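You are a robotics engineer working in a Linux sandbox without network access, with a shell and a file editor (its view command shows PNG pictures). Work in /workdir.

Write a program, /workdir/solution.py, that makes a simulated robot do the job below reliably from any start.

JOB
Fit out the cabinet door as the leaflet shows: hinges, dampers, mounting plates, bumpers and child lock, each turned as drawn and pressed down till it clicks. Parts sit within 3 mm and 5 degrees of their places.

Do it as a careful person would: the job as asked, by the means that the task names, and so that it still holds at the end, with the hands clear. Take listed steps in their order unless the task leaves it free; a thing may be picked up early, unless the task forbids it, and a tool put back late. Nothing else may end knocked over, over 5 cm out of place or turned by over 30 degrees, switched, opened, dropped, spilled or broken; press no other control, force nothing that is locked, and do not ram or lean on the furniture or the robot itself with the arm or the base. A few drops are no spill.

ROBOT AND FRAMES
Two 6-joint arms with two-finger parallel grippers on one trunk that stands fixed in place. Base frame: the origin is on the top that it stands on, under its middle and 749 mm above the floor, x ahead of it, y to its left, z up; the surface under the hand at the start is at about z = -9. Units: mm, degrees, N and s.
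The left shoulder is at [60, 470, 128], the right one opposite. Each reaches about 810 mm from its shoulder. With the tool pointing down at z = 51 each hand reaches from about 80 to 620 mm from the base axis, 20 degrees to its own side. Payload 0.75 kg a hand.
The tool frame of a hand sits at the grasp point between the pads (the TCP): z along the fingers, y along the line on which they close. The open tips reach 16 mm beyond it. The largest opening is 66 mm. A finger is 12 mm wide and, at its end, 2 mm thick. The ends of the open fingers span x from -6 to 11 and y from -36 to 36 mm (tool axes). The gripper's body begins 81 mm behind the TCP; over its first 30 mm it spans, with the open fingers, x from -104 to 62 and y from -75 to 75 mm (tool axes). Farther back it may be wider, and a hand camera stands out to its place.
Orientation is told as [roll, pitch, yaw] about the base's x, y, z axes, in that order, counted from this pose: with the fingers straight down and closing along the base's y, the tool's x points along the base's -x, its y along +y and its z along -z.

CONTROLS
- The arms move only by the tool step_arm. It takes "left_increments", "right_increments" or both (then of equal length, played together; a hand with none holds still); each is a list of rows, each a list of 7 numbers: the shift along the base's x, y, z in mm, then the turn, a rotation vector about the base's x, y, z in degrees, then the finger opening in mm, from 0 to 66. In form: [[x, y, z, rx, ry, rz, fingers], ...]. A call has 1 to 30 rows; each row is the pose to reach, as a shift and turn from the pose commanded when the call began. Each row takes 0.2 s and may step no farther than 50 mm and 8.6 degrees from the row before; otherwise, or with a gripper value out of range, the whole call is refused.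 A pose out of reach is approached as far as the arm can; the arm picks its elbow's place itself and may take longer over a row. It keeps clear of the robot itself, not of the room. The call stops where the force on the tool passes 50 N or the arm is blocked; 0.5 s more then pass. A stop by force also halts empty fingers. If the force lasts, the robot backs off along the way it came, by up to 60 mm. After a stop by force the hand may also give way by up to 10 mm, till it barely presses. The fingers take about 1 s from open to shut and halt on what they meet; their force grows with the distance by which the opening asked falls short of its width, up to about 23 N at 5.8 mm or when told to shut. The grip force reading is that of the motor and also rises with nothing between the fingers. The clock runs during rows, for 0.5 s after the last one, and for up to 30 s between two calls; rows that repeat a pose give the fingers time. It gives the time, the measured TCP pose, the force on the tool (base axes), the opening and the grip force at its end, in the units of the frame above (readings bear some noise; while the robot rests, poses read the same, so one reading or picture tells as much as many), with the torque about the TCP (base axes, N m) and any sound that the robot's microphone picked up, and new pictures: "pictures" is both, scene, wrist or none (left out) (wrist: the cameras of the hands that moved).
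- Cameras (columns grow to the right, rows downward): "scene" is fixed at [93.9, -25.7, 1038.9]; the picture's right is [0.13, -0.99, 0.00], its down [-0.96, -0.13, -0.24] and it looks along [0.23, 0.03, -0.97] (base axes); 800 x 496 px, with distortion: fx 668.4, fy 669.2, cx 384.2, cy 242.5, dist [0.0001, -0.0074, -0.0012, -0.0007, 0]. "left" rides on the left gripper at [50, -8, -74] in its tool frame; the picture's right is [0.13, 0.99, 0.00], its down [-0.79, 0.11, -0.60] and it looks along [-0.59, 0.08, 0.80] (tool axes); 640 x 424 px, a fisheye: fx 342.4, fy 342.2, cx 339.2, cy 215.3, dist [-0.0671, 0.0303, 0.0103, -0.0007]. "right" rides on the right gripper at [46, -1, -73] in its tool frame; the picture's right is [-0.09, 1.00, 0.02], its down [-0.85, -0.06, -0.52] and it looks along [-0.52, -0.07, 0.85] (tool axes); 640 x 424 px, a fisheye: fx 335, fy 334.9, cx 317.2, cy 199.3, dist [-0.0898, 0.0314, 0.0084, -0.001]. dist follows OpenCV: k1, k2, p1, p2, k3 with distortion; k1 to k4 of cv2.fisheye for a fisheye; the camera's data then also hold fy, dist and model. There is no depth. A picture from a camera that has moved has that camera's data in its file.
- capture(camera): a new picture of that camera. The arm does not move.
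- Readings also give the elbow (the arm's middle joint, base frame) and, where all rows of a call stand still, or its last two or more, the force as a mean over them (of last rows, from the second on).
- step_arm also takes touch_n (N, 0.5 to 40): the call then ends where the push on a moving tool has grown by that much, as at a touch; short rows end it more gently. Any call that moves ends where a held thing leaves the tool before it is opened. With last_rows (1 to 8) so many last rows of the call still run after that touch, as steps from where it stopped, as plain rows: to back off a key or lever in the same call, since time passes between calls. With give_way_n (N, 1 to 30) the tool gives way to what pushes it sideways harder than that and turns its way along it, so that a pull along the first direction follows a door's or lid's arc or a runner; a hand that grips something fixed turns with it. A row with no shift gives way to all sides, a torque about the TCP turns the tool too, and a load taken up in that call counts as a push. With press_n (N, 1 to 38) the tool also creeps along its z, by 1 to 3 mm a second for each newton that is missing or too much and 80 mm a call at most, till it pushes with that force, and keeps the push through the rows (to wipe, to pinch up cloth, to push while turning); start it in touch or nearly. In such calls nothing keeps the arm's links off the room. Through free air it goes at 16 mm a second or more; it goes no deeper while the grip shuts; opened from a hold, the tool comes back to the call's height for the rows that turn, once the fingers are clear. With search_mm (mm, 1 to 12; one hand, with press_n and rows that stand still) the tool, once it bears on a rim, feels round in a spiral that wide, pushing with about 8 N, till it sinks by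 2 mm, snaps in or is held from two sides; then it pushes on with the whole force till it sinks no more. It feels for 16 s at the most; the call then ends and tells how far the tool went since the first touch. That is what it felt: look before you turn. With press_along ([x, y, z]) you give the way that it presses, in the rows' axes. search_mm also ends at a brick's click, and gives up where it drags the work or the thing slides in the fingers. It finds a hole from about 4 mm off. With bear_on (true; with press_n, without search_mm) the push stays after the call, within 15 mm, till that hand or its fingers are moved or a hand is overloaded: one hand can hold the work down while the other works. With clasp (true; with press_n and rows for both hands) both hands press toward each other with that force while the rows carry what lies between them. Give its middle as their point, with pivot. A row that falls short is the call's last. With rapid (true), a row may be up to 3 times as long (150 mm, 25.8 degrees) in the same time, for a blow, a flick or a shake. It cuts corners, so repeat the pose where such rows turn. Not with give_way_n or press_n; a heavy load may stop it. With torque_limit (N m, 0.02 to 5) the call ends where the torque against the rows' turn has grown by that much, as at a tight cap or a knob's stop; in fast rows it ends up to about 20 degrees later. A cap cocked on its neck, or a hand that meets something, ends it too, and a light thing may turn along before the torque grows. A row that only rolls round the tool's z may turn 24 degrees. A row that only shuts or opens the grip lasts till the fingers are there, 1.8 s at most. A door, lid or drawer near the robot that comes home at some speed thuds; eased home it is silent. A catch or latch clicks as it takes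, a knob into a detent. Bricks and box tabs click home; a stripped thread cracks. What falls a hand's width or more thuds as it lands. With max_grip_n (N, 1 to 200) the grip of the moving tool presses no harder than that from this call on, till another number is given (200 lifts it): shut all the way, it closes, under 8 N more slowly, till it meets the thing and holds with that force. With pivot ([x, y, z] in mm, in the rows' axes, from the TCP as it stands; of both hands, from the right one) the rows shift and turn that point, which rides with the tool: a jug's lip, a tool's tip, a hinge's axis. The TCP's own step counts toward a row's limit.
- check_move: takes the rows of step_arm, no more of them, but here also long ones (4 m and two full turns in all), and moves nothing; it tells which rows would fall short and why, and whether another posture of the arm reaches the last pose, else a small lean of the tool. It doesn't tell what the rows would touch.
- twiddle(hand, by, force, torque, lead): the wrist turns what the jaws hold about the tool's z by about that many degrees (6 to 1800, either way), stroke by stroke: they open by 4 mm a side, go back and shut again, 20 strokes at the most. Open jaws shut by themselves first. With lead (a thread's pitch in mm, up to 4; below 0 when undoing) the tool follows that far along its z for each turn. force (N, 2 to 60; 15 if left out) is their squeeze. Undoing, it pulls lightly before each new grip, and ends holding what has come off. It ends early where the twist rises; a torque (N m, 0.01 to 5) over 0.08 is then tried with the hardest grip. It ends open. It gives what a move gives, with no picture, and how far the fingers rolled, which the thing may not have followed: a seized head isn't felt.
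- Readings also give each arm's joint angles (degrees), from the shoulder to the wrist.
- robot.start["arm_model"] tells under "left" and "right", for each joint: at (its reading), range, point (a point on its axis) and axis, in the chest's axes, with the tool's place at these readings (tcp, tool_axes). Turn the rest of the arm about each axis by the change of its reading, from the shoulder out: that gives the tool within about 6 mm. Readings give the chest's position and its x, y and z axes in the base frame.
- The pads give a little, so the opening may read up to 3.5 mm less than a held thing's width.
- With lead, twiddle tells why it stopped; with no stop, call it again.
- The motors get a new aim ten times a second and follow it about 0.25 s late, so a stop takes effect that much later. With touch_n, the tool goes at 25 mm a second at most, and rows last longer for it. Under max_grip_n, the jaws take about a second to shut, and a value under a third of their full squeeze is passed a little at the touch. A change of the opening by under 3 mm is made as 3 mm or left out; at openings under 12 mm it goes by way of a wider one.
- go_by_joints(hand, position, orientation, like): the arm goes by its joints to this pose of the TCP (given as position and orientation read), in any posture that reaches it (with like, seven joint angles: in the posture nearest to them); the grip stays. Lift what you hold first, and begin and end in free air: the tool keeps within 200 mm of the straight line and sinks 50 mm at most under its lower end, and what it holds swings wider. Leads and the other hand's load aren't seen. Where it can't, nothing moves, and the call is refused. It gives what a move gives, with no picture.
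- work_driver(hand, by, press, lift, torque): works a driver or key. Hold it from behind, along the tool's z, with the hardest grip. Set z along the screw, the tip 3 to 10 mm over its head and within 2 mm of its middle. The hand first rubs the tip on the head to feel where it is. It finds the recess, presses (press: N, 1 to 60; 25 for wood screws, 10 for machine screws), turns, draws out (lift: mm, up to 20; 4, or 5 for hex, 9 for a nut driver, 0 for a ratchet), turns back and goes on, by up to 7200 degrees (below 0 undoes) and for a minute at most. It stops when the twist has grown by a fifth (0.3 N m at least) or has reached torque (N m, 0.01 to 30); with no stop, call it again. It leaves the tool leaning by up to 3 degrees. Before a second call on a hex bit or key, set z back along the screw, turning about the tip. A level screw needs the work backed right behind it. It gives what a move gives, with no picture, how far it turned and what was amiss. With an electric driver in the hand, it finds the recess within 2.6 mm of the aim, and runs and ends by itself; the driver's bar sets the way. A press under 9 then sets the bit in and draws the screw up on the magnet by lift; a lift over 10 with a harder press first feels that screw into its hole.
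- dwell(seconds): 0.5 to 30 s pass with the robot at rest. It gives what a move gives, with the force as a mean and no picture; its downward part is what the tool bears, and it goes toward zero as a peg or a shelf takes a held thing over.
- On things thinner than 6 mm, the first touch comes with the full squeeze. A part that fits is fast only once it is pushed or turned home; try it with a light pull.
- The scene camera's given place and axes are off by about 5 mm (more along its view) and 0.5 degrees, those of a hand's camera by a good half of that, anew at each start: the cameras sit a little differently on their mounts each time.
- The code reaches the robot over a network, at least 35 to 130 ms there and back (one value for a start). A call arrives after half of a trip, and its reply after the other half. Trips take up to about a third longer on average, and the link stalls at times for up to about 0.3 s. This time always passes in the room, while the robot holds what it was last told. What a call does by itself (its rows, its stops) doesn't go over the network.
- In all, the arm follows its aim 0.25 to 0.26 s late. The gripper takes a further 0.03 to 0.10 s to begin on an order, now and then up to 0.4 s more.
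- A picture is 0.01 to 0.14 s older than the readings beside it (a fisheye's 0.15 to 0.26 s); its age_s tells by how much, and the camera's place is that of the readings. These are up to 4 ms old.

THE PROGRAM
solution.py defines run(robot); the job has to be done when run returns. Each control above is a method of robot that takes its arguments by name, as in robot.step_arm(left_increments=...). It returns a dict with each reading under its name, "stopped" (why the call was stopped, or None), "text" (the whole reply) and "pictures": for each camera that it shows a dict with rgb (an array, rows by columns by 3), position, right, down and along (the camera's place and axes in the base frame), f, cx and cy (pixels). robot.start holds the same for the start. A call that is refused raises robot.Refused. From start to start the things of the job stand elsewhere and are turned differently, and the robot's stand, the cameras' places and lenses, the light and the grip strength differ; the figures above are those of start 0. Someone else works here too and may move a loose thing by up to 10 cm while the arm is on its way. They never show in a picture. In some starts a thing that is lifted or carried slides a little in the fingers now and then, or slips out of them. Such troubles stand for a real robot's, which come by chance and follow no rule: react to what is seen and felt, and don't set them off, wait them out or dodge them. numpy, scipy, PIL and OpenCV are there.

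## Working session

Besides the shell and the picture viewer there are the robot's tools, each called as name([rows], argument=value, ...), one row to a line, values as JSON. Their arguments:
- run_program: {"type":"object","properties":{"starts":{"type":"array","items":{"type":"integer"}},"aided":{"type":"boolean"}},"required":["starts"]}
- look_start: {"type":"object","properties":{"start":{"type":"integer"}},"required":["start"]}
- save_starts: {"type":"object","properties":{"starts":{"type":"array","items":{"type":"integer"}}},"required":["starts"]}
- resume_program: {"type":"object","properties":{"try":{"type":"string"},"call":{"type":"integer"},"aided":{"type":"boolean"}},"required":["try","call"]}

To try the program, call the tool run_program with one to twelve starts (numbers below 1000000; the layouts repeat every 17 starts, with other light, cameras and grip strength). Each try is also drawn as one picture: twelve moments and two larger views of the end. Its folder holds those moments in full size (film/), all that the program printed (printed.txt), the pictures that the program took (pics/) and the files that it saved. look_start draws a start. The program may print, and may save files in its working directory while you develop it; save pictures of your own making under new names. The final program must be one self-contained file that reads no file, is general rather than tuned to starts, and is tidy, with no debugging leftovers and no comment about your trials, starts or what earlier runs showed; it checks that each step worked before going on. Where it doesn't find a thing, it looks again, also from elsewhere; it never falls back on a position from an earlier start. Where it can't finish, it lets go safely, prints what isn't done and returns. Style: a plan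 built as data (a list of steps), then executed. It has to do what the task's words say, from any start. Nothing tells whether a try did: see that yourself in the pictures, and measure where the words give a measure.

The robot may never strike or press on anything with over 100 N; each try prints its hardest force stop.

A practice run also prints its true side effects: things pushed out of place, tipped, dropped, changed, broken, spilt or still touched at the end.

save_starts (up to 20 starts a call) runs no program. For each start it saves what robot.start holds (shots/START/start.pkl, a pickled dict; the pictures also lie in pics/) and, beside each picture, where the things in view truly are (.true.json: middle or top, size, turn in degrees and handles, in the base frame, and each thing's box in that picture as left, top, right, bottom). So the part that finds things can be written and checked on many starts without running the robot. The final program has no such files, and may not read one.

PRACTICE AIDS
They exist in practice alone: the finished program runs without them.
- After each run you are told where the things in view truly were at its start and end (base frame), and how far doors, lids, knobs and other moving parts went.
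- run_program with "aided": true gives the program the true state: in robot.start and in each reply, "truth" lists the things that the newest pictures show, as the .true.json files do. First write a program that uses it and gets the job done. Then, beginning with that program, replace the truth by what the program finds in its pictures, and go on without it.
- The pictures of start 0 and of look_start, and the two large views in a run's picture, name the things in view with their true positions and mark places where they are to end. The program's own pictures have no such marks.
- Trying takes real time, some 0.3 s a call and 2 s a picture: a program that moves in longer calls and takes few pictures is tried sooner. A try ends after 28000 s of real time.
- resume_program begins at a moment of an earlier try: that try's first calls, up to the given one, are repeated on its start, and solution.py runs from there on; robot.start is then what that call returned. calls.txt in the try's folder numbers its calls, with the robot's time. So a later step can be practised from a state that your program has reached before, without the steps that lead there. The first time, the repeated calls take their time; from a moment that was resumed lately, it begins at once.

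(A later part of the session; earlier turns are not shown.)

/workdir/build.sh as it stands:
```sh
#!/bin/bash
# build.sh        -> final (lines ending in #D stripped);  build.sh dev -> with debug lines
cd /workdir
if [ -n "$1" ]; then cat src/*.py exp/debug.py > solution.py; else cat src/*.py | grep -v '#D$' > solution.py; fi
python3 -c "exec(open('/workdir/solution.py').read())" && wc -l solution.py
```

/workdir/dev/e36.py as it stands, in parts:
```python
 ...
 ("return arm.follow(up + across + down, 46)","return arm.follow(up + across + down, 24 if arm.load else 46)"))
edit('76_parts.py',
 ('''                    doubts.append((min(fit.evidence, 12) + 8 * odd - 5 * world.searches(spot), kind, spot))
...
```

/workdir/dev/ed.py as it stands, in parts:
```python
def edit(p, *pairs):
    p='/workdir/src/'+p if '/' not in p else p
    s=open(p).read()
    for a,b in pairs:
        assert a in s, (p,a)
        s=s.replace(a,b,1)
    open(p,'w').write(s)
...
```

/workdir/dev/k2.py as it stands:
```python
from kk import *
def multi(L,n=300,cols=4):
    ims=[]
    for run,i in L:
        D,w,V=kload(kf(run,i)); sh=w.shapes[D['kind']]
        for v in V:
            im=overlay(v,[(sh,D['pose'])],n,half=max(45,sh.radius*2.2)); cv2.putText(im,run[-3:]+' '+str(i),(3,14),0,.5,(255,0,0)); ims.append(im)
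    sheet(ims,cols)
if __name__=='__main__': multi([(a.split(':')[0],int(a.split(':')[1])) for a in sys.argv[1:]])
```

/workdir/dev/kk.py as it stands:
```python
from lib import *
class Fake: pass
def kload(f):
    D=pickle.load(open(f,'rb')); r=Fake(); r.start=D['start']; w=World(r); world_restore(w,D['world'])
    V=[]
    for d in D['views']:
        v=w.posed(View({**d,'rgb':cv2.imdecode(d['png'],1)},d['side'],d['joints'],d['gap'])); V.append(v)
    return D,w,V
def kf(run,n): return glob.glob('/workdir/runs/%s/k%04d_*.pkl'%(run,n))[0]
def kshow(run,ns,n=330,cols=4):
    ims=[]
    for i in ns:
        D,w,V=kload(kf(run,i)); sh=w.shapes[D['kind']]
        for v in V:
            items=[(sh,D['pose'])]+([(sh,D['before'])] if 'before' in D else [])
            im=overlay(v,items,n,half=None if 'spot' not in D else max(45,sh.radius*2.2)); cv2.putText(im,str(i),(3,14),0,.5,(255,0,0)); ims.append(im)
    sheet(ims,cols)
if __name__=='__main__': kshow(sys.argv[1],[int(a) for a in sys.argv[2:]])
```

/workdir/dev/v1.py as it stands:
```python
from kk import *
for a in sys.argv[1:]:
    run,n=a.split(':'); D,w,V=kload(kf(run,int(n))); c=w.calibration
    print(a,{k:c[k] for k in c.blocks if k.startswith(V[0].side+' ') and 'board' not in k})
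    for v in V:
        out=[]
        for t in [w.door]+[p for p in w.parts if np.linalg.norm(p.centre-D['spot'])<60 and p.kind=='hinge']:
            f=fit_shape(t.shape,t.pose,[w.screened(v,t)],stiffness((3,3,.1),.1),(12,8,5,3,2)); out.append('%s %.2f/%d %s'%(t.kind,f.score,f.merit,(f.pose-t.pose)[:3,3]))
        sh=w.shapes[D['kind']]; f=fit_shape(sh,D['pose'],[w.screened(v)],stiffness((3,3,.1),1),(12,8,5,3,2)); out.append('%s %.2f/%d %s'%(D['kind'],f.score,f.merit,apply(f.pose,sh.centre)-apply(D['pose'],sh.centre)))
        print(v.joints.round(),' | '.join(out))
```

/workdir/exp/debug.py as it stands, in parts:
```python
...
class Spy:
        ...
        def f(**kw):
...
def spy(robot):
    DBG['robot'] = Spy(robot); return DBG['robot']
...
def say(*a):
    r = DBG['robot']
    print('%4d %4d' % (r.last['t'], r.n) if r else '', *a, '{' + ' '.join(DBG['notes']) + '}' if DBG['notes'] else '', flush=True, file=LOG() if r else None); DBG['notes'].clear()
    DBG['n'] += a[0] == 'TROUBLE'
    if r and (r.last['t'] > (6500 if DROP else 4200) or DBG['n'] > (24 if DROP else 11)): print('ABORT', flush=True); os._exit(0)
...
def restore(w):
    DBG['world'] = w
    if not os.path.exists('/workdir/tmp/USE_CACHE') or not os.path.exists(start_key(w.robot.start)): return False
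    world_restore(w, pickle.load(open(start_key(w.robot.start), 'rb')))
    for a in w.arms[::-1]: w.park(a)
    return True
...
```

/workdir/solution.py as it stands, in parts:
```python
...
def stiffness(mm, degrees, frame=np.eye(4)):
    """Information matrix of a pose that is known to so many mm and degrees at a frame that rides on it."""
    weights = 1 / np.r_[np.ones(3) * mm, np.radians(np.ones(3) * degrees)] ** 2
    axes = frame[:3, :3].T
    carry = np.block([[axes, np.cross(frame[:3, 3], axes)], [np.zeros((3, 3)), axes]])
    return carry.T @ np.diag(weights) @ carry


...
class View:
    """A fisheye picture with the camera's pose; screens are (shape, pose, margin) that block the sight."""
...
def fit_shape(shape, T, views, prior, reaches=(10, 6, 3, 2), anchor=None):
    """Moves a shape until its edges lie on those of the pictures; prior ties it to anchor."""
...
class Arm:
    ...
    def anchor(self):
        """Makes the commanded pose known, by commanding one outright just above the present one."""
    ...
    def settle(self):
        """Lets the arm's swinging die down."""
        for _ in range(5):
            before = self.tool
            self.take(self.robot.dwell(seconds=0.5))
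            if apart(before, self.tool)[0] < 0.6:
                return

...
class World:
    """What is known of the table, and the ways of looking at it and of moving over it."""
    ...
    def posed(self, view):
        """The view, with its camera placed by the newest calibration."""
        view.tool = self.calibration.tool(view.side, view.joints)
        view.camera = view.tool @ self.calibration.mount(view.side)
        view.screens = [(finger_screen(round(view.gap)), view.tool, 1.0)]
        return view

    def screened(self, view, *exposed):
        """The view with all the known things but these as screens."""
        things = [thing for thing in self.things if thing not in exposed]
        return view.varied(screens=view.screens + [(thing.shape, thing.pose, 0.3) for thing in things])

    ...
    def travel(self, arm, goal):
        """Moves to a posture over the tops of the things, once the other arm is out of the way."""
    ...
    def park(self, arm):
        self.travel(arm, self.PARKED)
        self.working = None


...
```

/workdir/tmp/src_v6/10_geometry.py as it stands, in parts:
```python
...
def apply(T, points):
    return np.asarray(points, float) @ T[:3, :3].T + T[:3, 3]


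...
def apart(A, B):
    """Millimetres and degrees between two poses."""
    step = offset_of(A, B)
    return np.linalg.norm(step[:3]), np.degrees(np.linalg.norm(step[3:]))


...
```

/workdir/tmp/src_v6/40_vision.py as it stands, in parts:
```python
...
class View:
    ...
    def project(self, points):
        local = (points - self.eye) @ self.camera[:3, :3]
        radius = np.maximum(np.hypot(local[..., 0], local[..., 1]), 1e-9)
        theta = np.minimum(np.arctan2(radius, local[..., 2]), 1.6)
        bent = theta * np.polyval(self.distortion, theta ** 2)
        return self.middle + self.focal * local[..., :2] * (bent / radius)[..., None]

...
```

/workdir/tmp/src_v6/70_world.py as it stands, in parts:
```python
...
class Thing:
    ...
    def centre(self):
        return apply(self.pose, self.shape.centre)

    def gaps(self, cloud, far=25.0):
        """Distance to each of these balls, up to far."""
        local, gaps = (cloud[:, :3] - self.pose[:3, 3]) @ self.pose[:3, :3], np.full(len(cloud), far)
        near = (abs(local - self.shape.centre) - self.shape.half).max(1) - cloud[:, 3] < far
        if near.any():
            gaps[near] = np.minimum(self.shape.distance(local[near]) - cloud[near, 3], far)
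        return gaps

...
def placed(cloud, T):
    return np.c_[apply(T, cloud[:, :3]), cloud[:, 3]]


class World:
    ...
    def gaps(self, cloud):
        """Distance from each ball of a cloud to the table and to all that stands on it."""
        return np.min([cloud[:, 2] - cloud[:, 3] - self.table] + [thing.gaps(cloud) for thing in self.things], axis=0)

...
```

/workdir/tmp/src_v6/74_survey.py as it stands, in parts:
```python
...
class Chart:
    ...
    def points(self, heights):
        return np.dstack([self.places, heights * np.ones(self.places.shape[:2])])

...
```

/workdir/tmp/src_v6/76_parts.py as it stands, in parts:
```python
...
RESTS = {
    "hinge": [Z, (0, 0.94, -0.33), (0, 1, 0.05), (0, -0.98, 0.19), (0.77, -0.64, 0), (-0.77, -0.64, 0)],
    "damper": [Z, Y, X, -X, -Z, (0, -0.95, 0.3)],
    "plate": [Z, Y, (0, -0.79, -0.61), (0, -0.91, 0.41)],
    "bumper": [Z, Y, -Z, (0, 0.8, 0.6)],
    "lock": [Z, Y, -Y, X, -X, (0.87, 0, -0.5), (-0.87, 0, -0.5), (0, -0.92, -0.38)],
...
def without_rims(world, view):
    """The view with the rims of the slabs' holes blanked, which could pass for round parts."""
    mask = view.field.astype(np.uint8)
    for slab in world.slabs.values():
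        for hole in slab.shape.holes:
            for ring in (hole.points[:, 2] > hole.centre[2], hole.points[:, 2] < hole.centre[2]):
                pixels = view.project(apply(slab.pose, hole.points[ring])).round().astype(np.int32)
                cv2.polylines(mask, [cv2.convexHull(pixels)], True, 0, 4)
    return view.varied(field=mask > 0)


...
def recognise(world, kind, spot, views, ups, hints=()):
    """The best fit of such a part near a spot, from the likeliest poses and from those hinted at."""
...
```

```bash
cd /workdir && ls tmp/world_* 2>/dev/null | wc -l; ls runs/029_start345/world* runs/028_start319/world*; ls tmp/USE_CACHE tmp/DROP; cd dev; export OMP_NUM_THREADS=1; python3 v1.py 029_start345:939 028_start319:863; python3 k2.py 029_start345:939 028_start319:863
```

```text
63
029_start345:939 {'left joints': array([ 2.12,  0.3 , -1.23, -3.69, -1.49,  0.95]), 'left stand': array([-1.61,  0.23, -1.04,  0.  ,  0.  ]), 'left mount': array([-0.26,  0.08, -0.17,  0.  ,  0.  , -0.  ])}
[ 36.  31.  63.   4.  73. 155.] door 0.80/115 [-0.12  0.19  0.02] | hinge 0.52/14 [-0.32  0.75  0.01] | plate 0.56/17 [-0.15 -0.15 -0.18]
[ 29.  49.  31.  19. 104.  66.] door 0.93/75 [-1.41 -3.6   0.06] | hinge 0.56/18 [-1.73 -3.14 -0.03] | plate 0.58/18 [-2.02 -3.78 -0.43]
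[ 26.  48.  33.  19. 103. -51.] door 0.79/112 [ 1.47 -2.13  0.19] | hinge 0.45/9 [ 0.94 -1.16  0.  ] | plate 0.58/18 [ 0.15 -0.6  -0.56]
[  33.   31.   63.    4.   73. -132.] door 0.83/138 [ 0.06  0.14 -0.01] | hinge 0.34/0 [-0.33  0.19  0.03] | plate 0.48/13 [ 0.36 -0.13 -0.01]
028_start319:863 {'left joints': array([ 0.93,  0.06, -0.21, -3.55,  2.63, -0.08]), 'left stand': array([-1.02,  1.5 ,  0.12,  0.  ,  0.  ]), 'left mount': array([-0.04, -0.03, -0.03,  0.  ,  0.  ,  0.  ])}
[ 32.  34.  53.   4.  90. 133.] door 0.85/101 [ 0.11 -0.1   0.09] | hinge 0.50/12 [-0.38 -0.33 -0.02] | plate 0.52/14 [-0.1   0.33 -0.08]
[ 31.  50.  26.   4. 117.  47.] door 0.83/64 [-1.4  -4.33  0.06] | hinge 0.47/10 [-0.07 -5.6  -0.02] | plate 0.52/12 [-0.15 -5.78 -0.14]
[ 26.  29.  62.   4.  86. -73.] door 0.78/107 [-0.01 -0.02 -0.03] | hinge 0.36/1 [ 0.14 -0.37  0.03] | plate 0.57/19 [ 0.2  -0.32  0.01]
[  27.   36.   51.    4.   91. -132.] door 0.82/135 [0.02 0.13 0.01] | hinge 0.38/3 [-0.13  0.08  0.02] | plate 0.50/15 [-0.18  0.07 -0.1 ]ls: cannot access 'runs/029_start345/world*': No such file or directory
ls: cannot access 'runs/028_start319/world*': No such file or directory
ls: cannot access 'tmp/USE_CACHE': No such file or directory
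ls: cannot access 'tmp/DROP': No such file or directory
```

View /workdir/tmp/m.png

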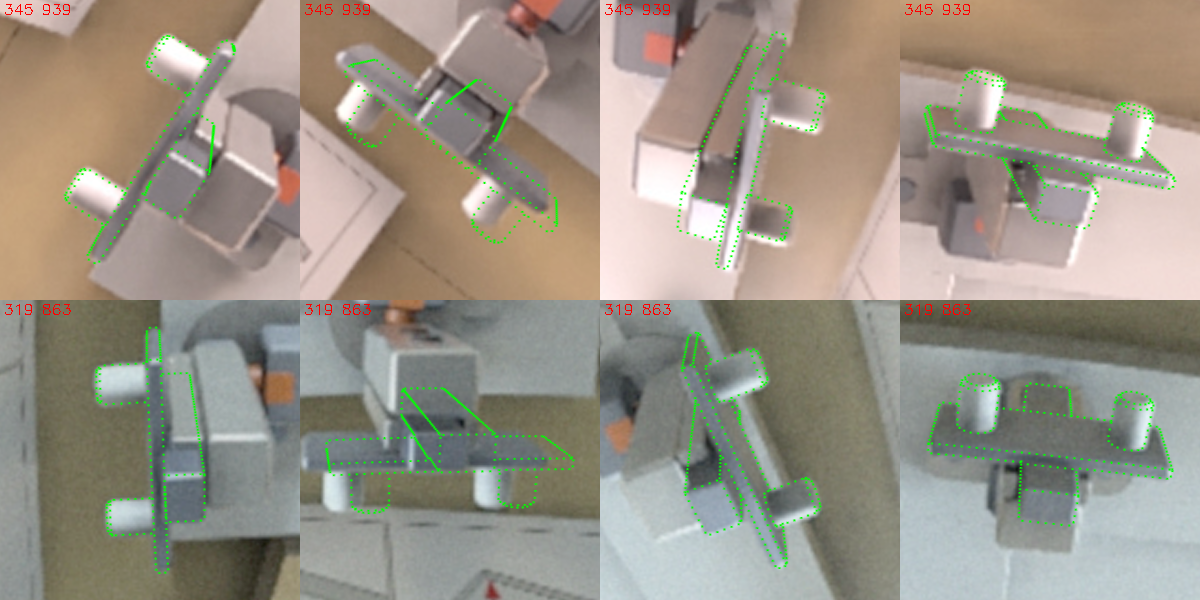

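```bash
cd /workdir && cat > exp/swing.py <<'E'

def run(robot):
    robot = spy(robot)
    world = World(robot)
    assert restore(world)
    arm = world.arms[0]
    for a in world.arms: a.anchor()
    first = abs(world.calibration['left joints'][0] - 2.12) < .1
    Q = [[36,31,63,4,73,155],[28.6,48.7,30.7,19.2,103.6,66.2],[26.1,48,33.3,18.7,102.6,-51.5],[33,31,63,4,73,-132]] if first else [[32,34,53,4,90,133],[30.6,48.6,28,4.4,116,46.8],[26,29,62,4,86,-73]]
    for q in Q:
        world.travel(arm, np.array(q, float))
        say('arrived', arm.joints, arm.reply['left_joint angles'])
        P = []
        for i in range(24):
            r = robot.capture(camera='left')
            P.append((r, r['pictures']['left']))
            if i in (11, 17): robot.dwell(seconds=0.5)
        say(list(P[0][0].keys()))
        arm.settle()
        for r, p in P:
            v = world.posed(View(p, 'left', arm.joints, arm.gap)); t = world.door
            fit = fit_shape(t.shape, t.pose, [world.screened(v, t)], stiffness((3, 3, .1), .1), (16, 12, 8, 5, 3, 2))
            say(r.get('t'), p['age_s'], np.array(p['position']) - P[-1][1]['position'], '%.2f' % fit.score, (fit.pose - t.pose)[:3, 3], r.get('left_joint angles'))
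    world.park(arm)
E
cat src/*.py exp/debug.py exp/swing.py > solution.py; touch tmp/USE_CACHE
```

```text
(no output)
```

run_program(starts=[345,319], aided=true)

```text
start 345: the program ran to its end; ended at 60 s after 119 calls; force stops 0; side effects: none; picture: runs/030_start345/film.png
truly, at the start (base frame, mm): bored cabinet door middle [379.0, 40.0, 3.0], turned -90.0 degrees; cup hinge middle [466.0, 365.0, 47.0], turned -82.0 degrees; cup hinge middle [431.0, -237.0, 47.0], turned -94.0 degrees; hinge damper middle [420.0, 214.0, 4.0], turned 91.0 degrees; hinge damper middle [361.0, -138.0, 32.0], turned 35.0 degrees; mounting plate middle [401.0, 388.0, 46.0], turned 78.0 degrees; mounting plate middle [369.0, -273.0, 46.0], turned 82.0 degrees; door bumper middle [523.0, 430.0, 0.0], turned 81.0 degrees; door bumper middle [489.0, -308.0, 0.0], turned 132.0 degrees; child lock middle [227.0, -369.0, 6.0], turned -17.0 degrees; second hinge board middle [360.0, -234.0, 12.0], turned -92.0 degrees; door leaflet middle [627.0, -59.0, 115.0], turned -93.0 degrees; first hinge board middle [395.0, 354.0, 12.0], turned -82.0 degrees
truly, at the end (base frame, mm): bored cabinet door middle [379.0, 40.0, 3.0], turned -90.0 degrees; cup hinge middle [466.0, 365.0, 47.0], turned -82.0 degrees; cup hinge middle [431.0, -237.0, 47.0], turned -94.0 degrees; hinge damper middle [420.0, 214.0, 4.0], turned 91.0 degrees; hinge damper middle [361.0, -138.0, 32.0], turned 35.0 degrees; mounting plate middle [401.0, 388.0, 46.0], turned 78.0 degrees; mounting plate middle [369.0, -273.0, 46.0], turned 82.0 degrees; door bumper middle [523.0, 430.0, 0.0], turned 81.0 degrees; door bumper middle [489.0, -308.0, 0.0], turned 132.0 degrees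; child lock middle [227.0, -369.0, 6.0], turned -17.0 degrees; first hinge board middle [395.0, 354.0, 12.0], turned -82.0 degrees; second hinge board middle [360.0, -234.0, 12.0], turned -92.0 degrees

start 319: the program ran to its end; ended at 50 s after 89 calls; force stops 0; side effects: none; picture: runs/030_start319/film.png
truly, at the start (base frame, mm): bored cabinet door middle [399.0, 99.0, 9.0], turned -80.0 degrees; cup hinge middle [406.0, 367.0, 52.0], turned -91.0 degrees; cup hinge middle [479.0, -162.0, 52.0], turned -77.0 degrees; hinge damper middle [312.0, 256.0, 9.0], turned 107.0 degrees; hinge damper middle [445.0, -293.0, 9.0], turned 91.0 degrees; mounting plate middle [349.0, 392.0, 50.0], turned 81.0 degrees; mounting plate middle [425.0, -199.0, 50.0], turned 103.0 degrees; door bumper middle [209.0, 351.0, 5.0], turned -1.0 degrees; door bumper middle [309.0, -298.0, 5.0], turned -54.0 degrees; child lock middle [266.0, -185.0, 12.0], turned 103.0 degrees; second hinge board middle [411.0, -175.0, 17.0], turned -79.0 degrees; door leaflet middle [638.0, 135.0, 123.0], turned -85.0 degrees; first hinge board middle [337.0, 368.0, 17.0], turned -91.0 degrees
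truly, at the end (base frame, mm): bored cabinet door middle [399.0, 99.0, 9.0], turned -80.0 degrees; cup hinge middle [406.0, 367.0, 52.0], turned -91.0 degrees; cup hinge middle [479.0, -162.0, 52.0], turned -77.0 degrees; hinge damper middle [312.0, 256.0, 9.0], turned 107.0 degrees; hinge damper middle [445.0, -293.0, 9.0], turned 91.0 degrees; mounting plate middle [349.0, 392.0, 50.0], turned 81.0 degrees; mounting plate middle [425.0, -199.0, 50.0], turned 103.0 degrees; door bumper middle [209.0, 351.0, 5.0], turned -1.0 degrees; door bumper middle [309.0, -298.0, 5.0], turned -54.0 degrees; child lock middle [266.0, -185.0, 12.0], turned 103.0 degrees; first hinge board middle [337.0, 368.0, 17.0], turned -91.0 degrees; second hinge board middle [411.0, -175.0, 17.0], turned -79.0 degrees
```

```bash
cd /workdir && cut -c1-150 runs/030_start319/log.txt | sed -n 27,53p; cut -c1-150 runs/030_start345/log.txt | sed -n 27,78p
```

```text
  24   33 arrived [ 30.6  48.5  28.3   4.3 115.7  47.1] [30.6, 48.6, 0.0, 28.1, 4.4, 115.8, 47.1] 
  29   59 ['stopped', 'text', 'taken', 'truth', 'pictures'] 
  32   60 None 0.247 [0. 0. 0.] 0.92 [-0.6  0.2  0.1] None 
  32   60 None 0.254 [0. 0. 0.] 0.92 [-0.2 -0.7  0.1] None 
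  32   60 None 0.238 [0. 0. 0.] 0.92 [-0.2 -0.6  0.1] None 
  32   60 None 0.255 [0. 0. 0.] 0.92 [-0.2 -0.6  0.1] None 
  32   60 None 0.229 [0. 0. 0.] 0.92 [-0.2 -0.6  0.1] None 
  32   60 None 0.26 [0. 0. 0.] 0.92 [-0.2 -0.6  0.1] None 
  32   60 None 0.244 [0. 0. 0.] 0.92 [-0.2 -0.6  0.1] None 
  32   60 None 0.248 [0. 0. 0.] 0.92 [-0.2 -0.6  0.1] None 
  32   60 None 0.255 [0. 0. 0.] 0.92 [-0.2 -0.6  0.1] None 
  32   60 None 0.239 [0. 0. 0.] 0.92 [-0.2 -0.6  0.1] None 
  32   60 None 0.246 [0. 0. 0.] 0.92 [-0.2 -0.7  0.1] None 
  32   60 None 0.254 [0. 0. 0.] 0.92 [-0.2 -0.6  0.1] None 
  32   60 None 0.259 [0. 0. 0.] 0.92 [-0.2 -0.6  0.1] None 
  32   60 None 0.25 [0. 0. 0.] 0.92 [-0.2 -0.6  0.1] None 
  32   60 None 0.247 [0. 0. 0.] 0.92 [-0.2 -0.6  0.1] None 
  32   60 None 0.231 [0. 0. 0.] 0.92 [-0.2 -0.7  0.1] None 
  32   60 None 0.258 [0. 0. 0.] 0.92 [-0.2 -0.6  0.1] None 
  32   60 None 0.249 [0. 0. 0.] 0.92 [-0.2 -0.7  0.1] None 
  32   60 None 0.228 [0. 0. 0.] 0.92 [-0.2 -0.6  0.1] None 
  32   60 None 0.245 [0. 0. 0.] 0.92 [-0.2 -0.6  0.1] None 
  32   60 None 0.229 [0. 0. 0.] 0.92 [-0.2 -0.7  0.1] None 
  32   60 None 0.247 [0. 0. 0.] 0.92 [-0.2 -0.6  0.1] None 
  32   60 None 0.241 [0. 0. 0.] 0.92 [-0.2 -0.7  0.1] None 
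  32   60 None 0.248 [0. 0. 0.] 0.92 [-0.2 -0.6  0.1] None 
  37   61 arrived [ 25.8  29.5  61.3   4.   86.4 -72.7] [25.9, 29.5, 0.0, 61.3, 4.0, 86.4, -72.7] 
  24   34 arrived [ 28.5  48.5  31.3  19.3 103.5  66.5] [28.5, 48.7, 0.0, 31.0, 19.3, 103.6, 66.5] 
  28   60 ['stopped', 'text', 'taken', 'truth', 'pictures'] 
  30   61 None 0.195 [ 0.  -0.3  0. ] 0.93 [-1.2 -0.4  0.1] None 
  30   61 None 0.175 [ 0.  -0.3  0. ] 0.93 [-1.5 -1.9  0.1] None 
  30   61 None 0.165 [-0.1 -0.1  0. ] 0.93 [-1.3 -2.   0.1] None 
  30   61 None 0.178 [ 0.1 -0.1  0. ] 0.93 [-1.3 -2.   0.1] None 
  30   61 None 0.168 [0. 0. 0.] 0.93 [-1.1 -2.3  0.1] None 
  30   61 None 0.181 [0. 0. 0.] 0.93 [-1.  -2.4  0.1] None 
  30   61 None 0.171 [0. 0. 0.] 0.94 [-1.  -2.5  0.1] None 
  30   61 None 0.184 [0. 0. 0.] 0.93 [-1.  -2.5  0.1] None 
  30   61 None 0.174 [0. 0. 0.] 0.94 [-1.  -2.5  0.1] None 
  30   61 None 0.164 [0. 0. 0.] 0.93 [-1.  -2.5  0.1] None 
  30   61 None 0.177 [0. 0. 0.] 0.93 [-1.  -2.5  0.1] None 
  30   61 None 0.167 [0. 0. 0.] 0.93 [-1.  -2.5  0.1] None 
  30   61 None 0.193 [0. 0. 0.] 0.93 [-1.  -2.5  0.1] None 
  30   61 None 0.173 [0. 0. 0.] 0.93 [-1.  -2.5  0.1] None 
  30   61 None 0.163 [0. 0. 0.] 0.93 [-1.  -2.5  0.1] None 
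  30   61 None 0.186 [0. 0. 0.] 0.94 [-1.  -2.5  0.1] None 
  30   61 None 0.166 [0. 0. 0.] 0.94 [-1.  -2.5  0.1] None 
  30   61 None 0.179 [0. 0. 0.] 0.93 [-1.  -2.5  0.1] None 
  30   61 None 0.171 [0. 0. 0.] 0.93 [-1.  -2.5  0.1] None 
  30   61 None 0.185 [0. 0. 0.] 0.93 [-1.  -2.5  0.1] None 
  30   61 None 0.164 [0. 0. 0.] 0.94 [-1.  -2.5  0.1] None 
  30   61 None 0.188 [0. 0. 0.] 0.93 [-1.  -2.5  0.1] None 
  30   61 None 0.168 [0. 0. 0.] 0.94 [-1.  -2.5  0.1] None 
  30   61 None 0.181 [0. 0. 0.] 0.94 [-1.  -2.5  0.1] None 
  35   62 arrived [ 26.3  48.1  33.   18.5 102.6 -51.3] [26.3, 48.2, 0.0, 32.9, 18.5, 102.6, -51.3] 
  39   88 ['stopped', 'text', 'taken', 'truth', 'pictures'] 
  40   89 None 0.188 [-0.2 -0.3  0. ] 0.84 [ 0.  -0.7  0.1] None 
  40   89 None 0.178 [-0.1 -0.1  0. ] 0.83 [ 0.4 -1.3  0.1] None 
  40   89 None 0.191 [0. 0. 0.] 0.83 [ 0.6 -1.6  0.1] None 
  40   89 None 0.181 [0. 0. 0.] 0.83 [ 0.5 -1.9  0.1] None 
  40   89 None 0.194 [0. 0. 0.] 0.83 [ 0.4 -1.9  0.1] None 
  40   89 None 0.184 [0. 0. 0.] 0.83 [ 0.5 -2.   0.1] None 
  40   89 None 0.164 [0. 0. 0.] 0.83 [ 0.4 -2.   0.1] None 
  40   89 None 0.164 [0. 0. 0.] 0.83 [ 0.4 -1.9  0.1] None 
  40   89 None 0.167 [0. 0. 0.] 0.83 [ 0.4 -2.   0.1] None 
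  40   89 None 0.181 [0. 0. 0.] 0.83 [ 0.4 -2.   0.1] None 
  40   89 None 0.171 [0. 0. 0.] 0.83 [ 0.4 -2.   0.1] None 
  40   89 None 0.184 [0. 0. 0.] 0.83 [ 0.4 -2.   0.1] None 
  40   89 None 0.176 [0. 0. 0.] 0.83 [ 0.4 -2.   0.1] None 
  40   89 None 0.166 [0. 0. 0.] 0.83 [ 0.5 -2.   0.1] None 
  40   89 None 0.179 [0. 0. 0.] 0.83 [ 0.4 -1.9  0.1] None 
  40   89 None 0.192 [0. 0. 0.] 0.83 [ 0.5 -2.   0.1] None 
  40   89 None 0.182 [0. 0. 0.] 0.83 [ 0.4 -2.   0.1] None 
  40   89 None 0.186 [0. 0. 0.] 0.83 [ 0.4 -2.   0.1] None 
  40   89 None 0.188 [0. 0. 0.] 0.83 [ 0.4 -2.   0.1] None 
  40   89 None 0.168 [0. 0. 0.] 0.83 [ 0.5 -2.   0.1] None 
  40   89 None 0.191 [0. 0. 0.] 0.83 [ 0.5 -2.   0.1] None 
  40   89 None 0.171 [0. 0. 0.] 0.83 [ 0.5 -2.   0.1] None 
  40   89 None 0.194 [0. 0. 0.] 0.83 [ 0.4 -2.   0.1] None 
  40   89 None 0.174 [0. 0. 0.] 0.83 [ 0.5 -2.   0.1] None 
```

```bash
cd /workdir && rm tmp/USE_CACHE; ./build.sh dev; grep -h " examine " runs/02[1-9]*/log.txt | awk '{for(i=1;i<=NF;i++) if($i ~ /^0\.[0-9][0-9]\/-?[0-9]+\/-?[0-9]+$/){print $(i-3), $i, ($0 ~ / off /)}}' | awk '{split($2,a,"/"); if(a[1]>0.3 && a[1]<0.48) print}' | sort | awk '{printf "%s %s %s; ", $1,$2,$3?"F":""}' ; cd dev; python3 k2.py 029_start347:189 029_start347:1414 029_start347:1539
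```

```text
2400 solution.py
bumper 0.31/-2/4 ; bumper 0.31/-3/3 ; bumper 0.31/0/1 ; bumper 0.32/0/1 ; bumper 0.33/0/0 ; bumper 0.33/0/1 ; bumper 0.33/0/1 F; bumper 0.33/0/3 ; bumper 0.34/0/2 ; bumper 0.34/0/3 ; bumper 0.36/0/1 ; bumper 0.36/1/9 F; bumper 0.37/1/2 ; bumper 0.37/1/3 F; bumper 0.37/2/9 ; bumper 0.37/2/9 ; bumper 0.38/1/3 ; bumper 0.38/2/2 ; bumper 0.38/2/2 ; bumper 0.38/2/6 ; bumper 0.39/1/2 F; bumper 0.39/3/3 ; bumper 0.40/1/3 ; bumper 0.40/2/2 ; bumper 0.40/5/12 ; bumper 0.41/1/0 ; bumper 0.41/2/3 F; bumper 0.41/3/6 ; bumper 0.41/5/13 F; bumper 0.42/2/4 ; bumper 0.42/2/4 ; bumper 0.42/3/6 ; bumper 0.42/3/6 ; bumper 0.42/4/4 F; bumper 0.42/4/6 F; bumper 0.42/7/13 ; bumper 0.42/8/15 F; bumper 0.43/4/6 ; bumper 0.43/5/7 F; bumper 0.44/10/19 ; bumper 0.44/11/18 ; bumper 0.44/2/3 ; bumper 0.44/4/5 ; bumper 0.44/5/7 ; bumper 0.44/5/9 F; bumper 0.44/8/15 F; bumper 0.45/10/16 ; bumper 0.45/10/19 ; bumper 0.45/11/19 ; bumper 0.45/3/3 ; bumper 0.45/9/16 F; bumper 0.46/11/19 ; bumper 0.46/11/20 F; bumper 0.46/12/17 ; bumper 0.46/4/5 ; bumper 0.46/4/7 ; bumper 0.46/6/8 F; bumper 0.46/7/8 F; bumper 0.47/13/20 F; bumper 0.47/13/22 ; bumper 0.47/2/3 ; bumper 0.47/5/6 ; bumper 0.47/5/8 ; bumper 0.47/7/9 F; damper 0.32/-3/3 ; damper 0.36/1/2 ; damper 0.38/3/3 ; damper 0.43/11/19 F; damper 0.44/21/43 F; damper 0.45/12/23 F; damper 0.45/12/23 F; damper 0.45/13/25 F; damper 0.45/24/48 F; damper 0.45/8/14 F; damper 0.45/9/15 F; damper 0.46/11/19 F; damper 0.46/12/21 F; damper 0.46/13/19 F; damper 0.47/11/18 F; damper 0.47/13/21 F; damper 0.47/13/22 F; damper 0.47/13/22 F; damper 0.47/14/24 F; damper 0.47/15/24 F; damper 0.47/15/27 F; damper 0.47/19/27 F; damper 0.47/31/51 F; damper 0.47/31/65 F; hinge 0.35/-1/14 ; hinge 0.35/-1/7 F; plate 0.33/-2/3 F; plate 0.35/0/4 ; plate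 0.36/4/1 ; plate 0.37/2/5 ; plate 0.38/3/7 ; plate 0.39/11/28 F; plate 0.46/30/54 F; plate 0.46/31/55 F; plate 0.46/31/55 F; plate 0.46/32/53 F; plate 0.46/32/56 F; plate 0.47/43/74 F; plate 0.47/50/82 F; 
```

View /workdir/tmp/m.png

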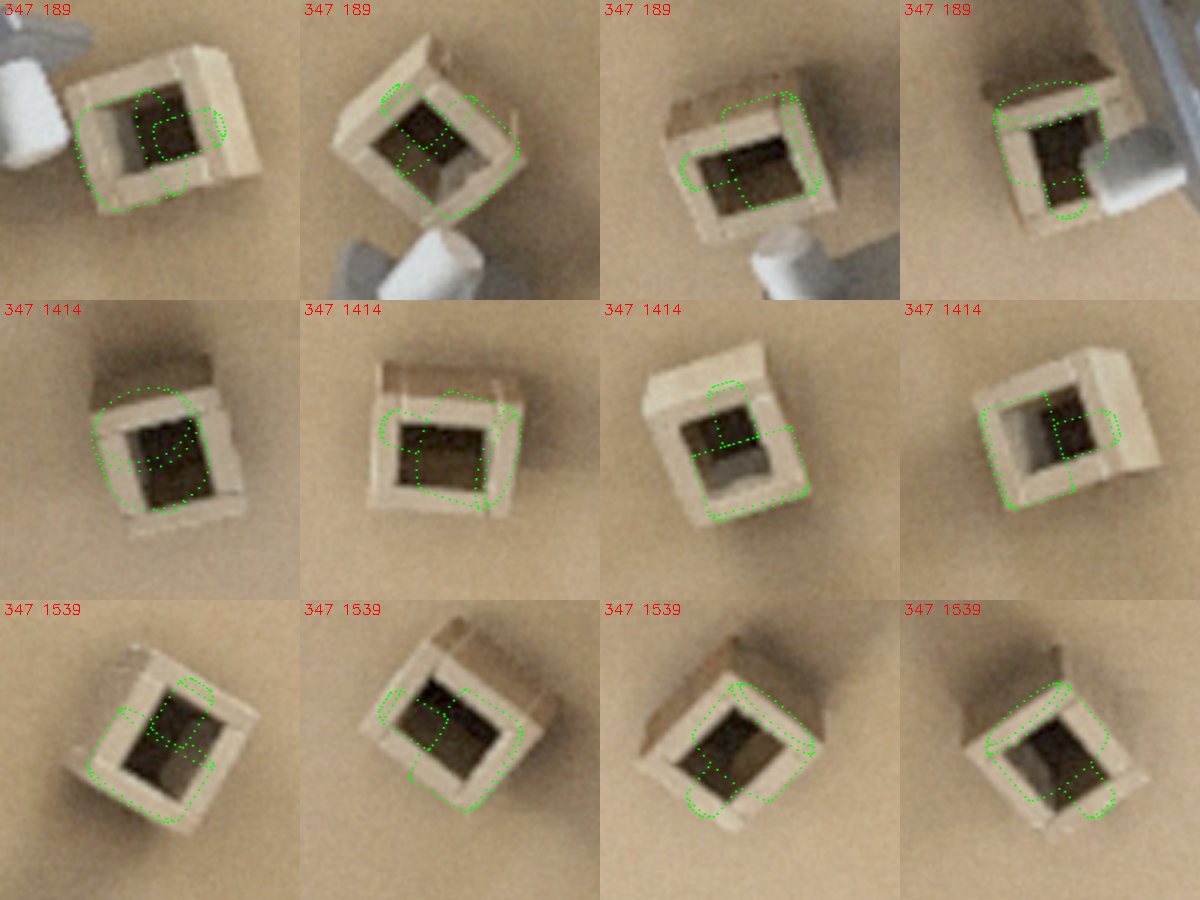

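```bash
cd /workdir && grep -H " shut " runs/02[1-9]*/log.txt | sed 's/runs\/\([^\/]*\).*gap \([0-9.]*\)\/\([0-9.]*\).*/\1 \2 \3/' | awk '{d=$2-$3; if (d>0) printf "%s %s/%s %.1f; ", $1,$2,$3,d} END {print NR}'; echo; grep -H " pick " runs/02[1-9]*/log.txt | sed 's/runs\/\([^\/]*\)\/log.txt: *[0-9]* *\([0-9]*\) pick \([0-9.]*\)\/\(-\?[0-9]*\).*/\1 \2 \3 \4/' | awk '$4<1 {printf "%s:%s %s/%s; ",$1,$2,$3,$4}'; echo; grep -H " examine .* bumper " runs/02[1-9]*/log.txt | awk '{for(i=1;i<=NF;i++) if($i ~ /^0\.[0-9][0-9]\/-?[0-9]+\/-?[0-9]+$/){split($i,a,"/"); if(a[3]>=5 && a[3]<17) print $0}}' | sed 's/runs\///; s/\/log.txt:/ /; s/{.*//; s/  */ /g' | cut -c1-120
```

```text
023_start153 9.7/7.7 2.0; 024_start179 29.1/27.7 1.4; 024_start197 8.6/7.0 1.6; 025_start193 18.7/18.2 0.5; 025_start204 33.7/32.7 1.0; 025_start204 9.6/7.7 1.9; 027_start309 25.1/23.0 2.1; 027_start315 9.4/7.4 2.0; 029_start347 10.1/7.9 2.2; 029_start347 18.1/14.7 3.4; 029_start349 29.1/27.7 1.4; 029_start349 30.6/30.4 0.2; 829

021_start133:1321 0.17/-5; 023_start156:1196 0.08/-7; 024_start197:1016 0.25/-2; 025_start204:519 0.36/0; 028_start316:1007 0.13/-7; 029_start347:1422 0.19/-4; 029_start347:1560 0.14/-6; 029_start347:1580 0.14/-5; 
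021_start139 1098 631 examine [ 280. -183. 20.] bumper 4 4 0.46/4/7 up [0. 0.3 1. ] 
021_start139 2292 1163 examine [ 280. -183. 20.] bumper 4 4 0.47/5/8 up [-0.1 0. 1. ] 
021_start139 2669 1335 examine [ 280. -182. 20.] bumper 4 4 0.46/4/5 up [-0. 0.3 1. ] 
021_start148 290 179 examine [ 324. -128. 1.] bumper 4 2 0.45/10/16 up [ 0. 1. -0.] 
021_start151 292 188 examine [ 418. -235. 23.] bumper 4 1 0.53/10/13 up [-0. 1. -0.1] 
021_start151 1755 1213 examine [ 407. -226. 14.] bumper 4 1 0.58/13/16 up [0. 1. 0.] off [ 0. -0.8 0.6 -3.5 -0.1 1.6] 
023_start156 293 171 examine [ 216. -138. -1.] bumper 4 2 0.48/12/16 up [ 0.1 1. -0. ] 
023_start158 288 172 examine [ 352. -268. 25.] bumper 4 2 0.38/2/6 up [0. 0.8 0.5] 
023_start159 294 181 examine [ 394. -222. 23.] bumper 4 2 0.44/4/5 up [0.1 1. 0.3] 
024_start178 364 217 examine [ 347. -176. 24.] bumper 4 1 0.62/11/11 up [-0.2 0.8 0.6] 
024_start178 1863 1211 examine [ 347. -176. 15.] bumper 4 1 0.58/10/11 up [-0.2 0.8 0.6] off [-0.1 0.1 -0. 1.1 1.2 -0.8]
024_start178 1933 1239 examine [ 346. -177. 15.] bumper 4 1 0.54/8/10 up [-0. 1. 0.2] off [-0.2 1.1 0.7 24.4 6.1 14.8] 
024_start180 335 199 examine [ 246. -258. 29.] bumper 4 2 0.58/3/5 up [ 0.1 -0.1 1. ] 
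024_start180 3130 1955 examine [236. 408. 6.] bumper 4 2 0.37/2/9 up [ 0. 1. -0.] 
024_start180 3150 1967 examine [237. 410. 7.] bumper 4 2 0.36/1/9 up [ 0. 1. -0.] off [ 0.2 0.3 -0.1 1.2 -1.5 0.4] 
024_start187 297 189 examine [308. 462. -3.] bumper 4 2 0.40/5/12 up [ 0. 1. -0.] 
024_start187 1236 845 examine [309. 463. -1.] bumper 4 2 0.42/8/15 up [ 0. 1. -0.] off [ 0.2 -0.3 -0. -0.8 0.6 -0.1] 
024_start197 292 182 examine [ 246. -258. 29.] bumper 4 2 0.42/3/6 up [-0. 1. 0.3] 
024_start197 1490 1008 examine [ 244. -268. 35.] bumper 4 2 0.42/4/6 up [0.1 0.9 0.4] off [-0.1 0.7 -0.6 -9.9 -4.5 6.3] 
024_start197 1905 1284 examine [238. 410. 6.] bumper 4 2 0.42/7/13 up [ 0. 1. -0.] 
024_start197 1927 1297 examine [238. 410. 7.] bumper 4 2 0.44/8/15 up [ 0.1 1. -0. ] off [ 0.1 0.3 -0.1 -0. -0.1 1. ] 
025_start188 1871 1300 examine [411. -90. 0.] bumper 4 1 0.51/10/13 up [-0.1 1. -0. ] off [-10.1 -0.6 -1.8 0.4 -14.2 -1.
025_start195 459 309 examine [ 347. -176. 24.] bumper 4 1 0.58/9/10 up [0.1 0.8 0.6] 
025_start195 2206 1539 examine [ 348. -177. 15.] bumper 4 1 0.57/9/11 up [0.1 0.8 0.6] off [-0.1 -0. 0.5 -3.6 0.8 -1.8] 
025_start214 277 176 examine [ 244. -258. 29.] bumper 4 2 0.47/5/6 up [ 0.1 1. -0.1] 
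025_start214 611 408 examine [236. 410. 6.] bumper 4 2 0.37/2/9 up [ 0. 1. -0.1] 
025_start214 1909 1332 examine [238. 410. 7.] bumper 4 2 0.41/5/13 up [ 0.1 1. -0. ] off [ 0.2 0. 0.1 -1.9 0.2 2.4] 
027_start314 297 185 examine [ 334. -258. 24.] bumper 4 2 0.44/5/7 up [ 0.2 1. -0.1] 
027_start314 1623 1111 examine [ 347. -176. 24.] bumper 4 1 0.64/9/8 up [0. 0.8 0.6] 
027_start314 1640 1124 examine [ 347. -177. 15.] bumper 4 1 0.59/8/8 up [0. 0.8 0.6] off [-0. 0. -0. -0.5 -1.4 -2.6] 
028_start316 313 199 examine [276. 366. 29.] bumper 4 2 0.42/3/6 up [0.1 0.7 0.7] 
028_start316 1446 999 examine [238. 410. 8.] bumper 4 2 0.45/9/16 up [ 0.1 1. -0. ] off [-0.1 -0.5 0. 0.1 0.7 7.2] 
028_start321 313 207 examine [ 404. -224. 23.] bumper 4 2 0.49/6/7 up [-0. 0.9 -0.4] 
028_start321 1728 1171 examine [ 405. -225. 15.] bumper 4 2 0.44/5/9 up [-0.1 1. 0. ] off [ -0.7 1.8 9.9 -9.6 174.7 -32.
029_start347 302 189 examine [ 374. -260. 22.] bumper 4 2 0.43/4/6 up [-0. 1. 0.] 
029_start347 2064 1414 examine [ 378. -274. 26.] bumper 4 2 0.46/7/8 up [0.1 0.9 0.4] off [ 0.1 1.4 -0.2 -24.9 0.4 6.6] 
029_start347 2247 1539 examine [ 376. -260. 22.] bumper 4 2 0.41/3/6 up [-0. 1. -0.2] 
029_start347 2265 1552 examine [ 380. -273. 29.] bumper 4 2 0.46/6/8 up [0. 1. 0.1] off [ 0.2 -1.9 0.1 -18.4 -4.3 1.1] 
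029_start347 2305 1573 examine [ 380. -273. 28.] bumper 4 2 0.43/5/7 up [-0. 1. -0.] off [-0.3 0.8 -0.9 8.7 0.4 -1.3] 
029_start347 2343 1593 examine [ 380. -274. 28.] bumper 4 2 0.47/7/9 up [-0. 1. -0.1] off [ 0.1 -0.3 0.4 2.9 -0.1 -0.9] 
```

```bash
cd /workdir/dev && export OMP_NUM_THREADS=1 && python3 - <<'E'
from k2 import *
L=[('021_start139',631),('023_start158',172),('023_start159',181),('024_start197',182),('025_start214',176),('027_start314',185),('027_start314',1124),('028_start316',199),('028_start321',207),('028_start321',1171),('024_start180',199),('024_start180',1967)]
multi(L,n=170,cols=8)
E
```

```text
(no output)
```

View /workdir/tmp/m.png

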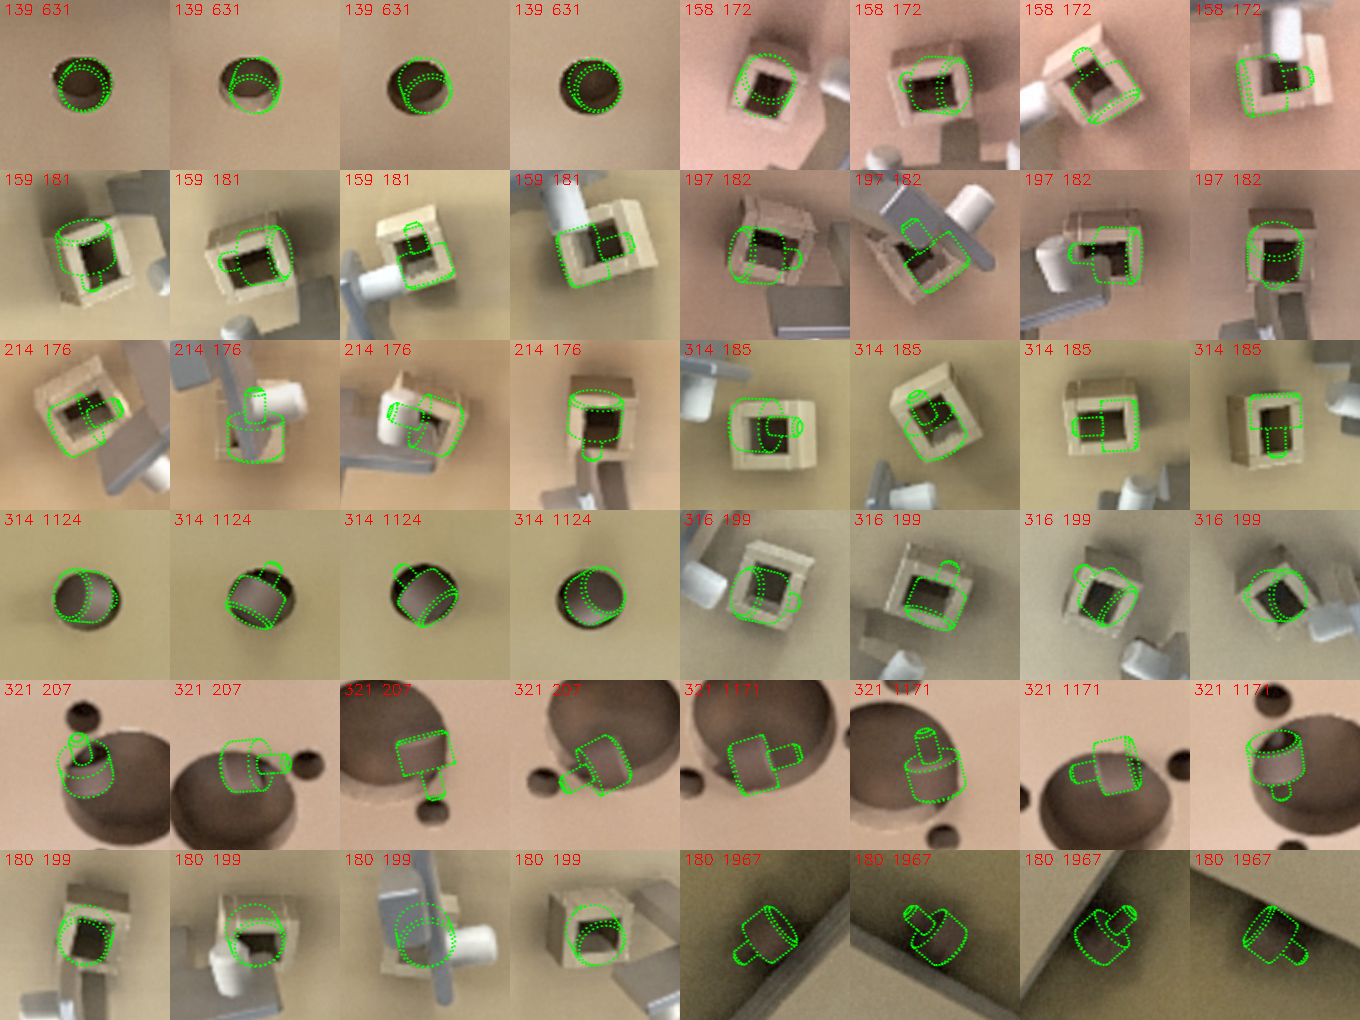

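```bash
cd /workdir && cp -r src tmp/src_v7a && cd dev && export OMP_NUM_THREADS=1 OPENBLAS_NUM_THREADS=1 && cat > e38.py <<'E'
from ed import *
edit('76_parts',
('''    """The view with the rims of the slabs' holes blanked, which could pass for round parts."""
    mask = view.field.astype(np.uint8)
    for slab in world.slabs.values():
        for hole in slab.shape.holes:
            for ring in (hole.points[:, 2] > hole.centre[2], hole.points[:, 2] < hole.centre[2]):
                pixels = view.project(apply(slab.pose, hole.points[ring])).round().astype(np.int32)
''','''    """The view with the rims of the slabs' holes and sockets blanked, which could pass for small parts."""
    mask = view.field.astype(np.uint8)
    for slab in world.slabs.values():
        for piece in slab.shape.holes + [solid for solid in slab.shape.solids if solid.radius < 20]:
            for ring in (piece.points[:, 2] > piece.centre[2], piece.points[:, 2] < piece.centre[2]):
                pixels = view.project(apply(slab.pose, piece.points[ring])).round().astype(np.int32)
'''))
E
sed -n 1,20p ed.py; python3 e38.py
cat > v4.py <<'E'
from kk import *
PH=[('023_start158',172),('023_start159',181),('024_start197',182),('024_start197',1008),('025_start214',176),('027_start314',185),('028_start316',199),('024_start180',199)]+[('029_start347',n) for n in (189,1414,1539,1552,1573,1593)]
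TR=[('027_start314',1124),('028_start321',207),('028_start321',1171),('024_start180',1967),('024_start187',189),('025_start214',408),('025_start188',1300)]
for run,n in PH+TR:
    D,w,V=kload(kf(run,n))
    sh=w.shapes['bumper']
    fits=[recognise(w,'bumper',D['spot'],V,ups('bumper'),D['hints']) for ups in (RESTS.get,leanings)]
    fit=max(fits,key=lambda f:f.merit+f.evidence)
    g=w.gaps(placed(sh.cloud,D['pose'])); g2=w.gaps(placed(sh.cloud,fit.pose))
    print('PH' if (run,n) in PH else 'TR',run,n,'%.2f/%.1f/%.1f'%(fit.score,fit.merit,fit.evidence),np.round(apart(fit.pose,D['pose'])),'inside %.2f %.2f'%(np.mean(g<-.7),np.mean(g2<-.7)))
E
python3 v4.py
```

```text
def edit(p, *pairs):
    p='/workdir/src/'+p if '/' not in p else p
    s=open(p).read()
    for a,b in pairs:
        assert a in s, (p,a)
        s=s.replace(a,b,1)
    open(p,'w').write(s)
def between(p, a, b, new):
    p='/workdir/src/'+p if '/' not in p else p
    s=open(p).read(); i=s.index(a); j=s.index(b,i) if b else len(s)
    open(p,'w').write(s[:i]+new+s[j:])
PH 023_start158 172 0.42/4.0/4.7 [ 1. 19.] inside 0.06 0.09
PH 023_start159 181 0.37/2.0/6.6 [ 9. 19.] inside 0.10 0.00
PH 024_start197 182 0.43/3.8/6.8 [0. 1.] inside 0.04 0.04
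PH 024_start197 1008 0.43/4.3/5.7 [ 0. 12.] inside 0.05 0.05
PH 025_start214 176 0.47/5.7/7.1 [0. 1.] inside 0.10 0.10
PH 027_start314 185 0.48/7.5/9.7 [ 5. 19.] inside 0.06 0.08
PH 028_start316 199 0.42/3.3/6.0 [0. 1.] inside 0.15 0.15
PH 024_start180 199 0.52/3.2/4.6 [0. 2.] inside 0.30 0.34
PH 029_start347 189 0.42/5.3/7.8 [ 2. 30.] inside 0.09 0.05
PH 029_start347 1414 0.45/7.0/8.2 [0. 1.] inside 0.08 0.08
PH 029_start347 1539 0.39/3.2/5.5 [0. 5.] inside 0.05 0.09
PH 029_start347 1552 0.46/7.0/8.7 [0. 0.] inside 0.04 0.04
PH 029_start347 1573 0.43/5.1/7.6 [0. 0.] inside 0.10 0.10
PH 029_start347 1593 0.47/7.5/9.8 [0. 0.] inside 0.08 0.08
TR 027_start314 1124 0.56/7.8/7.5 [0. 7.] inside 0.02 0.02
TR 028_start321 207 0.48/6.4/7.2 [0. 1.] inside 0.13 0.14
TR 028_start321 1171 0.43/5.7/8.7 [0. 1.] inside 0.11 0.11
TR 024_start180 1967 0.37/2.0/10.1 [0. 1.] inside 0.00 0.00
TR 024_start187 189 0.39/4.6/11.5 [0. 3.] inside 0.00 0.00
TR 025_start214 408 0.37/2.4/9.9 [0. 1.] inside 0.00 0.00
TR 025_start188 1300 0.51/10.5/13.7 [0. 1.] inside 0.00 0.00Traceback (most recent call last):
  File "/workdir/dev/e38.py", line 2, in <module>
    edit('76_parts',
    ~~~~^^^^^^^^^^^^
    ('''    """The view with the rims of the slabs' holes blanked, which could pass for round parts."""
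    ^^^^^^^^^^^^^^^^^^^^^^^^^^^^^^^^^^^^^^^^^^^^^^^^^^^^^^^^^^^^^^^^^^^^^^^^^^^^^^^^^^^^^^^^^^^^^^^^^^^
    ...<10 lines>...
                    pixels = view.project(apply(slab.pose, piece.points[ring])).round().astype(np.int32)
                    ^^^^^^^^^^^^^^^^^^^^^^^^^^^^^^^^^^^^^^^^^^^^^^^^^^^^^^^^^^^^^^^^^^^^^^^^^^^^^^^^^^^^
    '''))
    ^^^^^
  File "/workdir/dev/ed.py", line 3, in edit
    s=open(p).read()
      ~~~~^^^
FileNotFoundError: [Errno 2] No such file or directory: '/workdir/src/76_parts'
```

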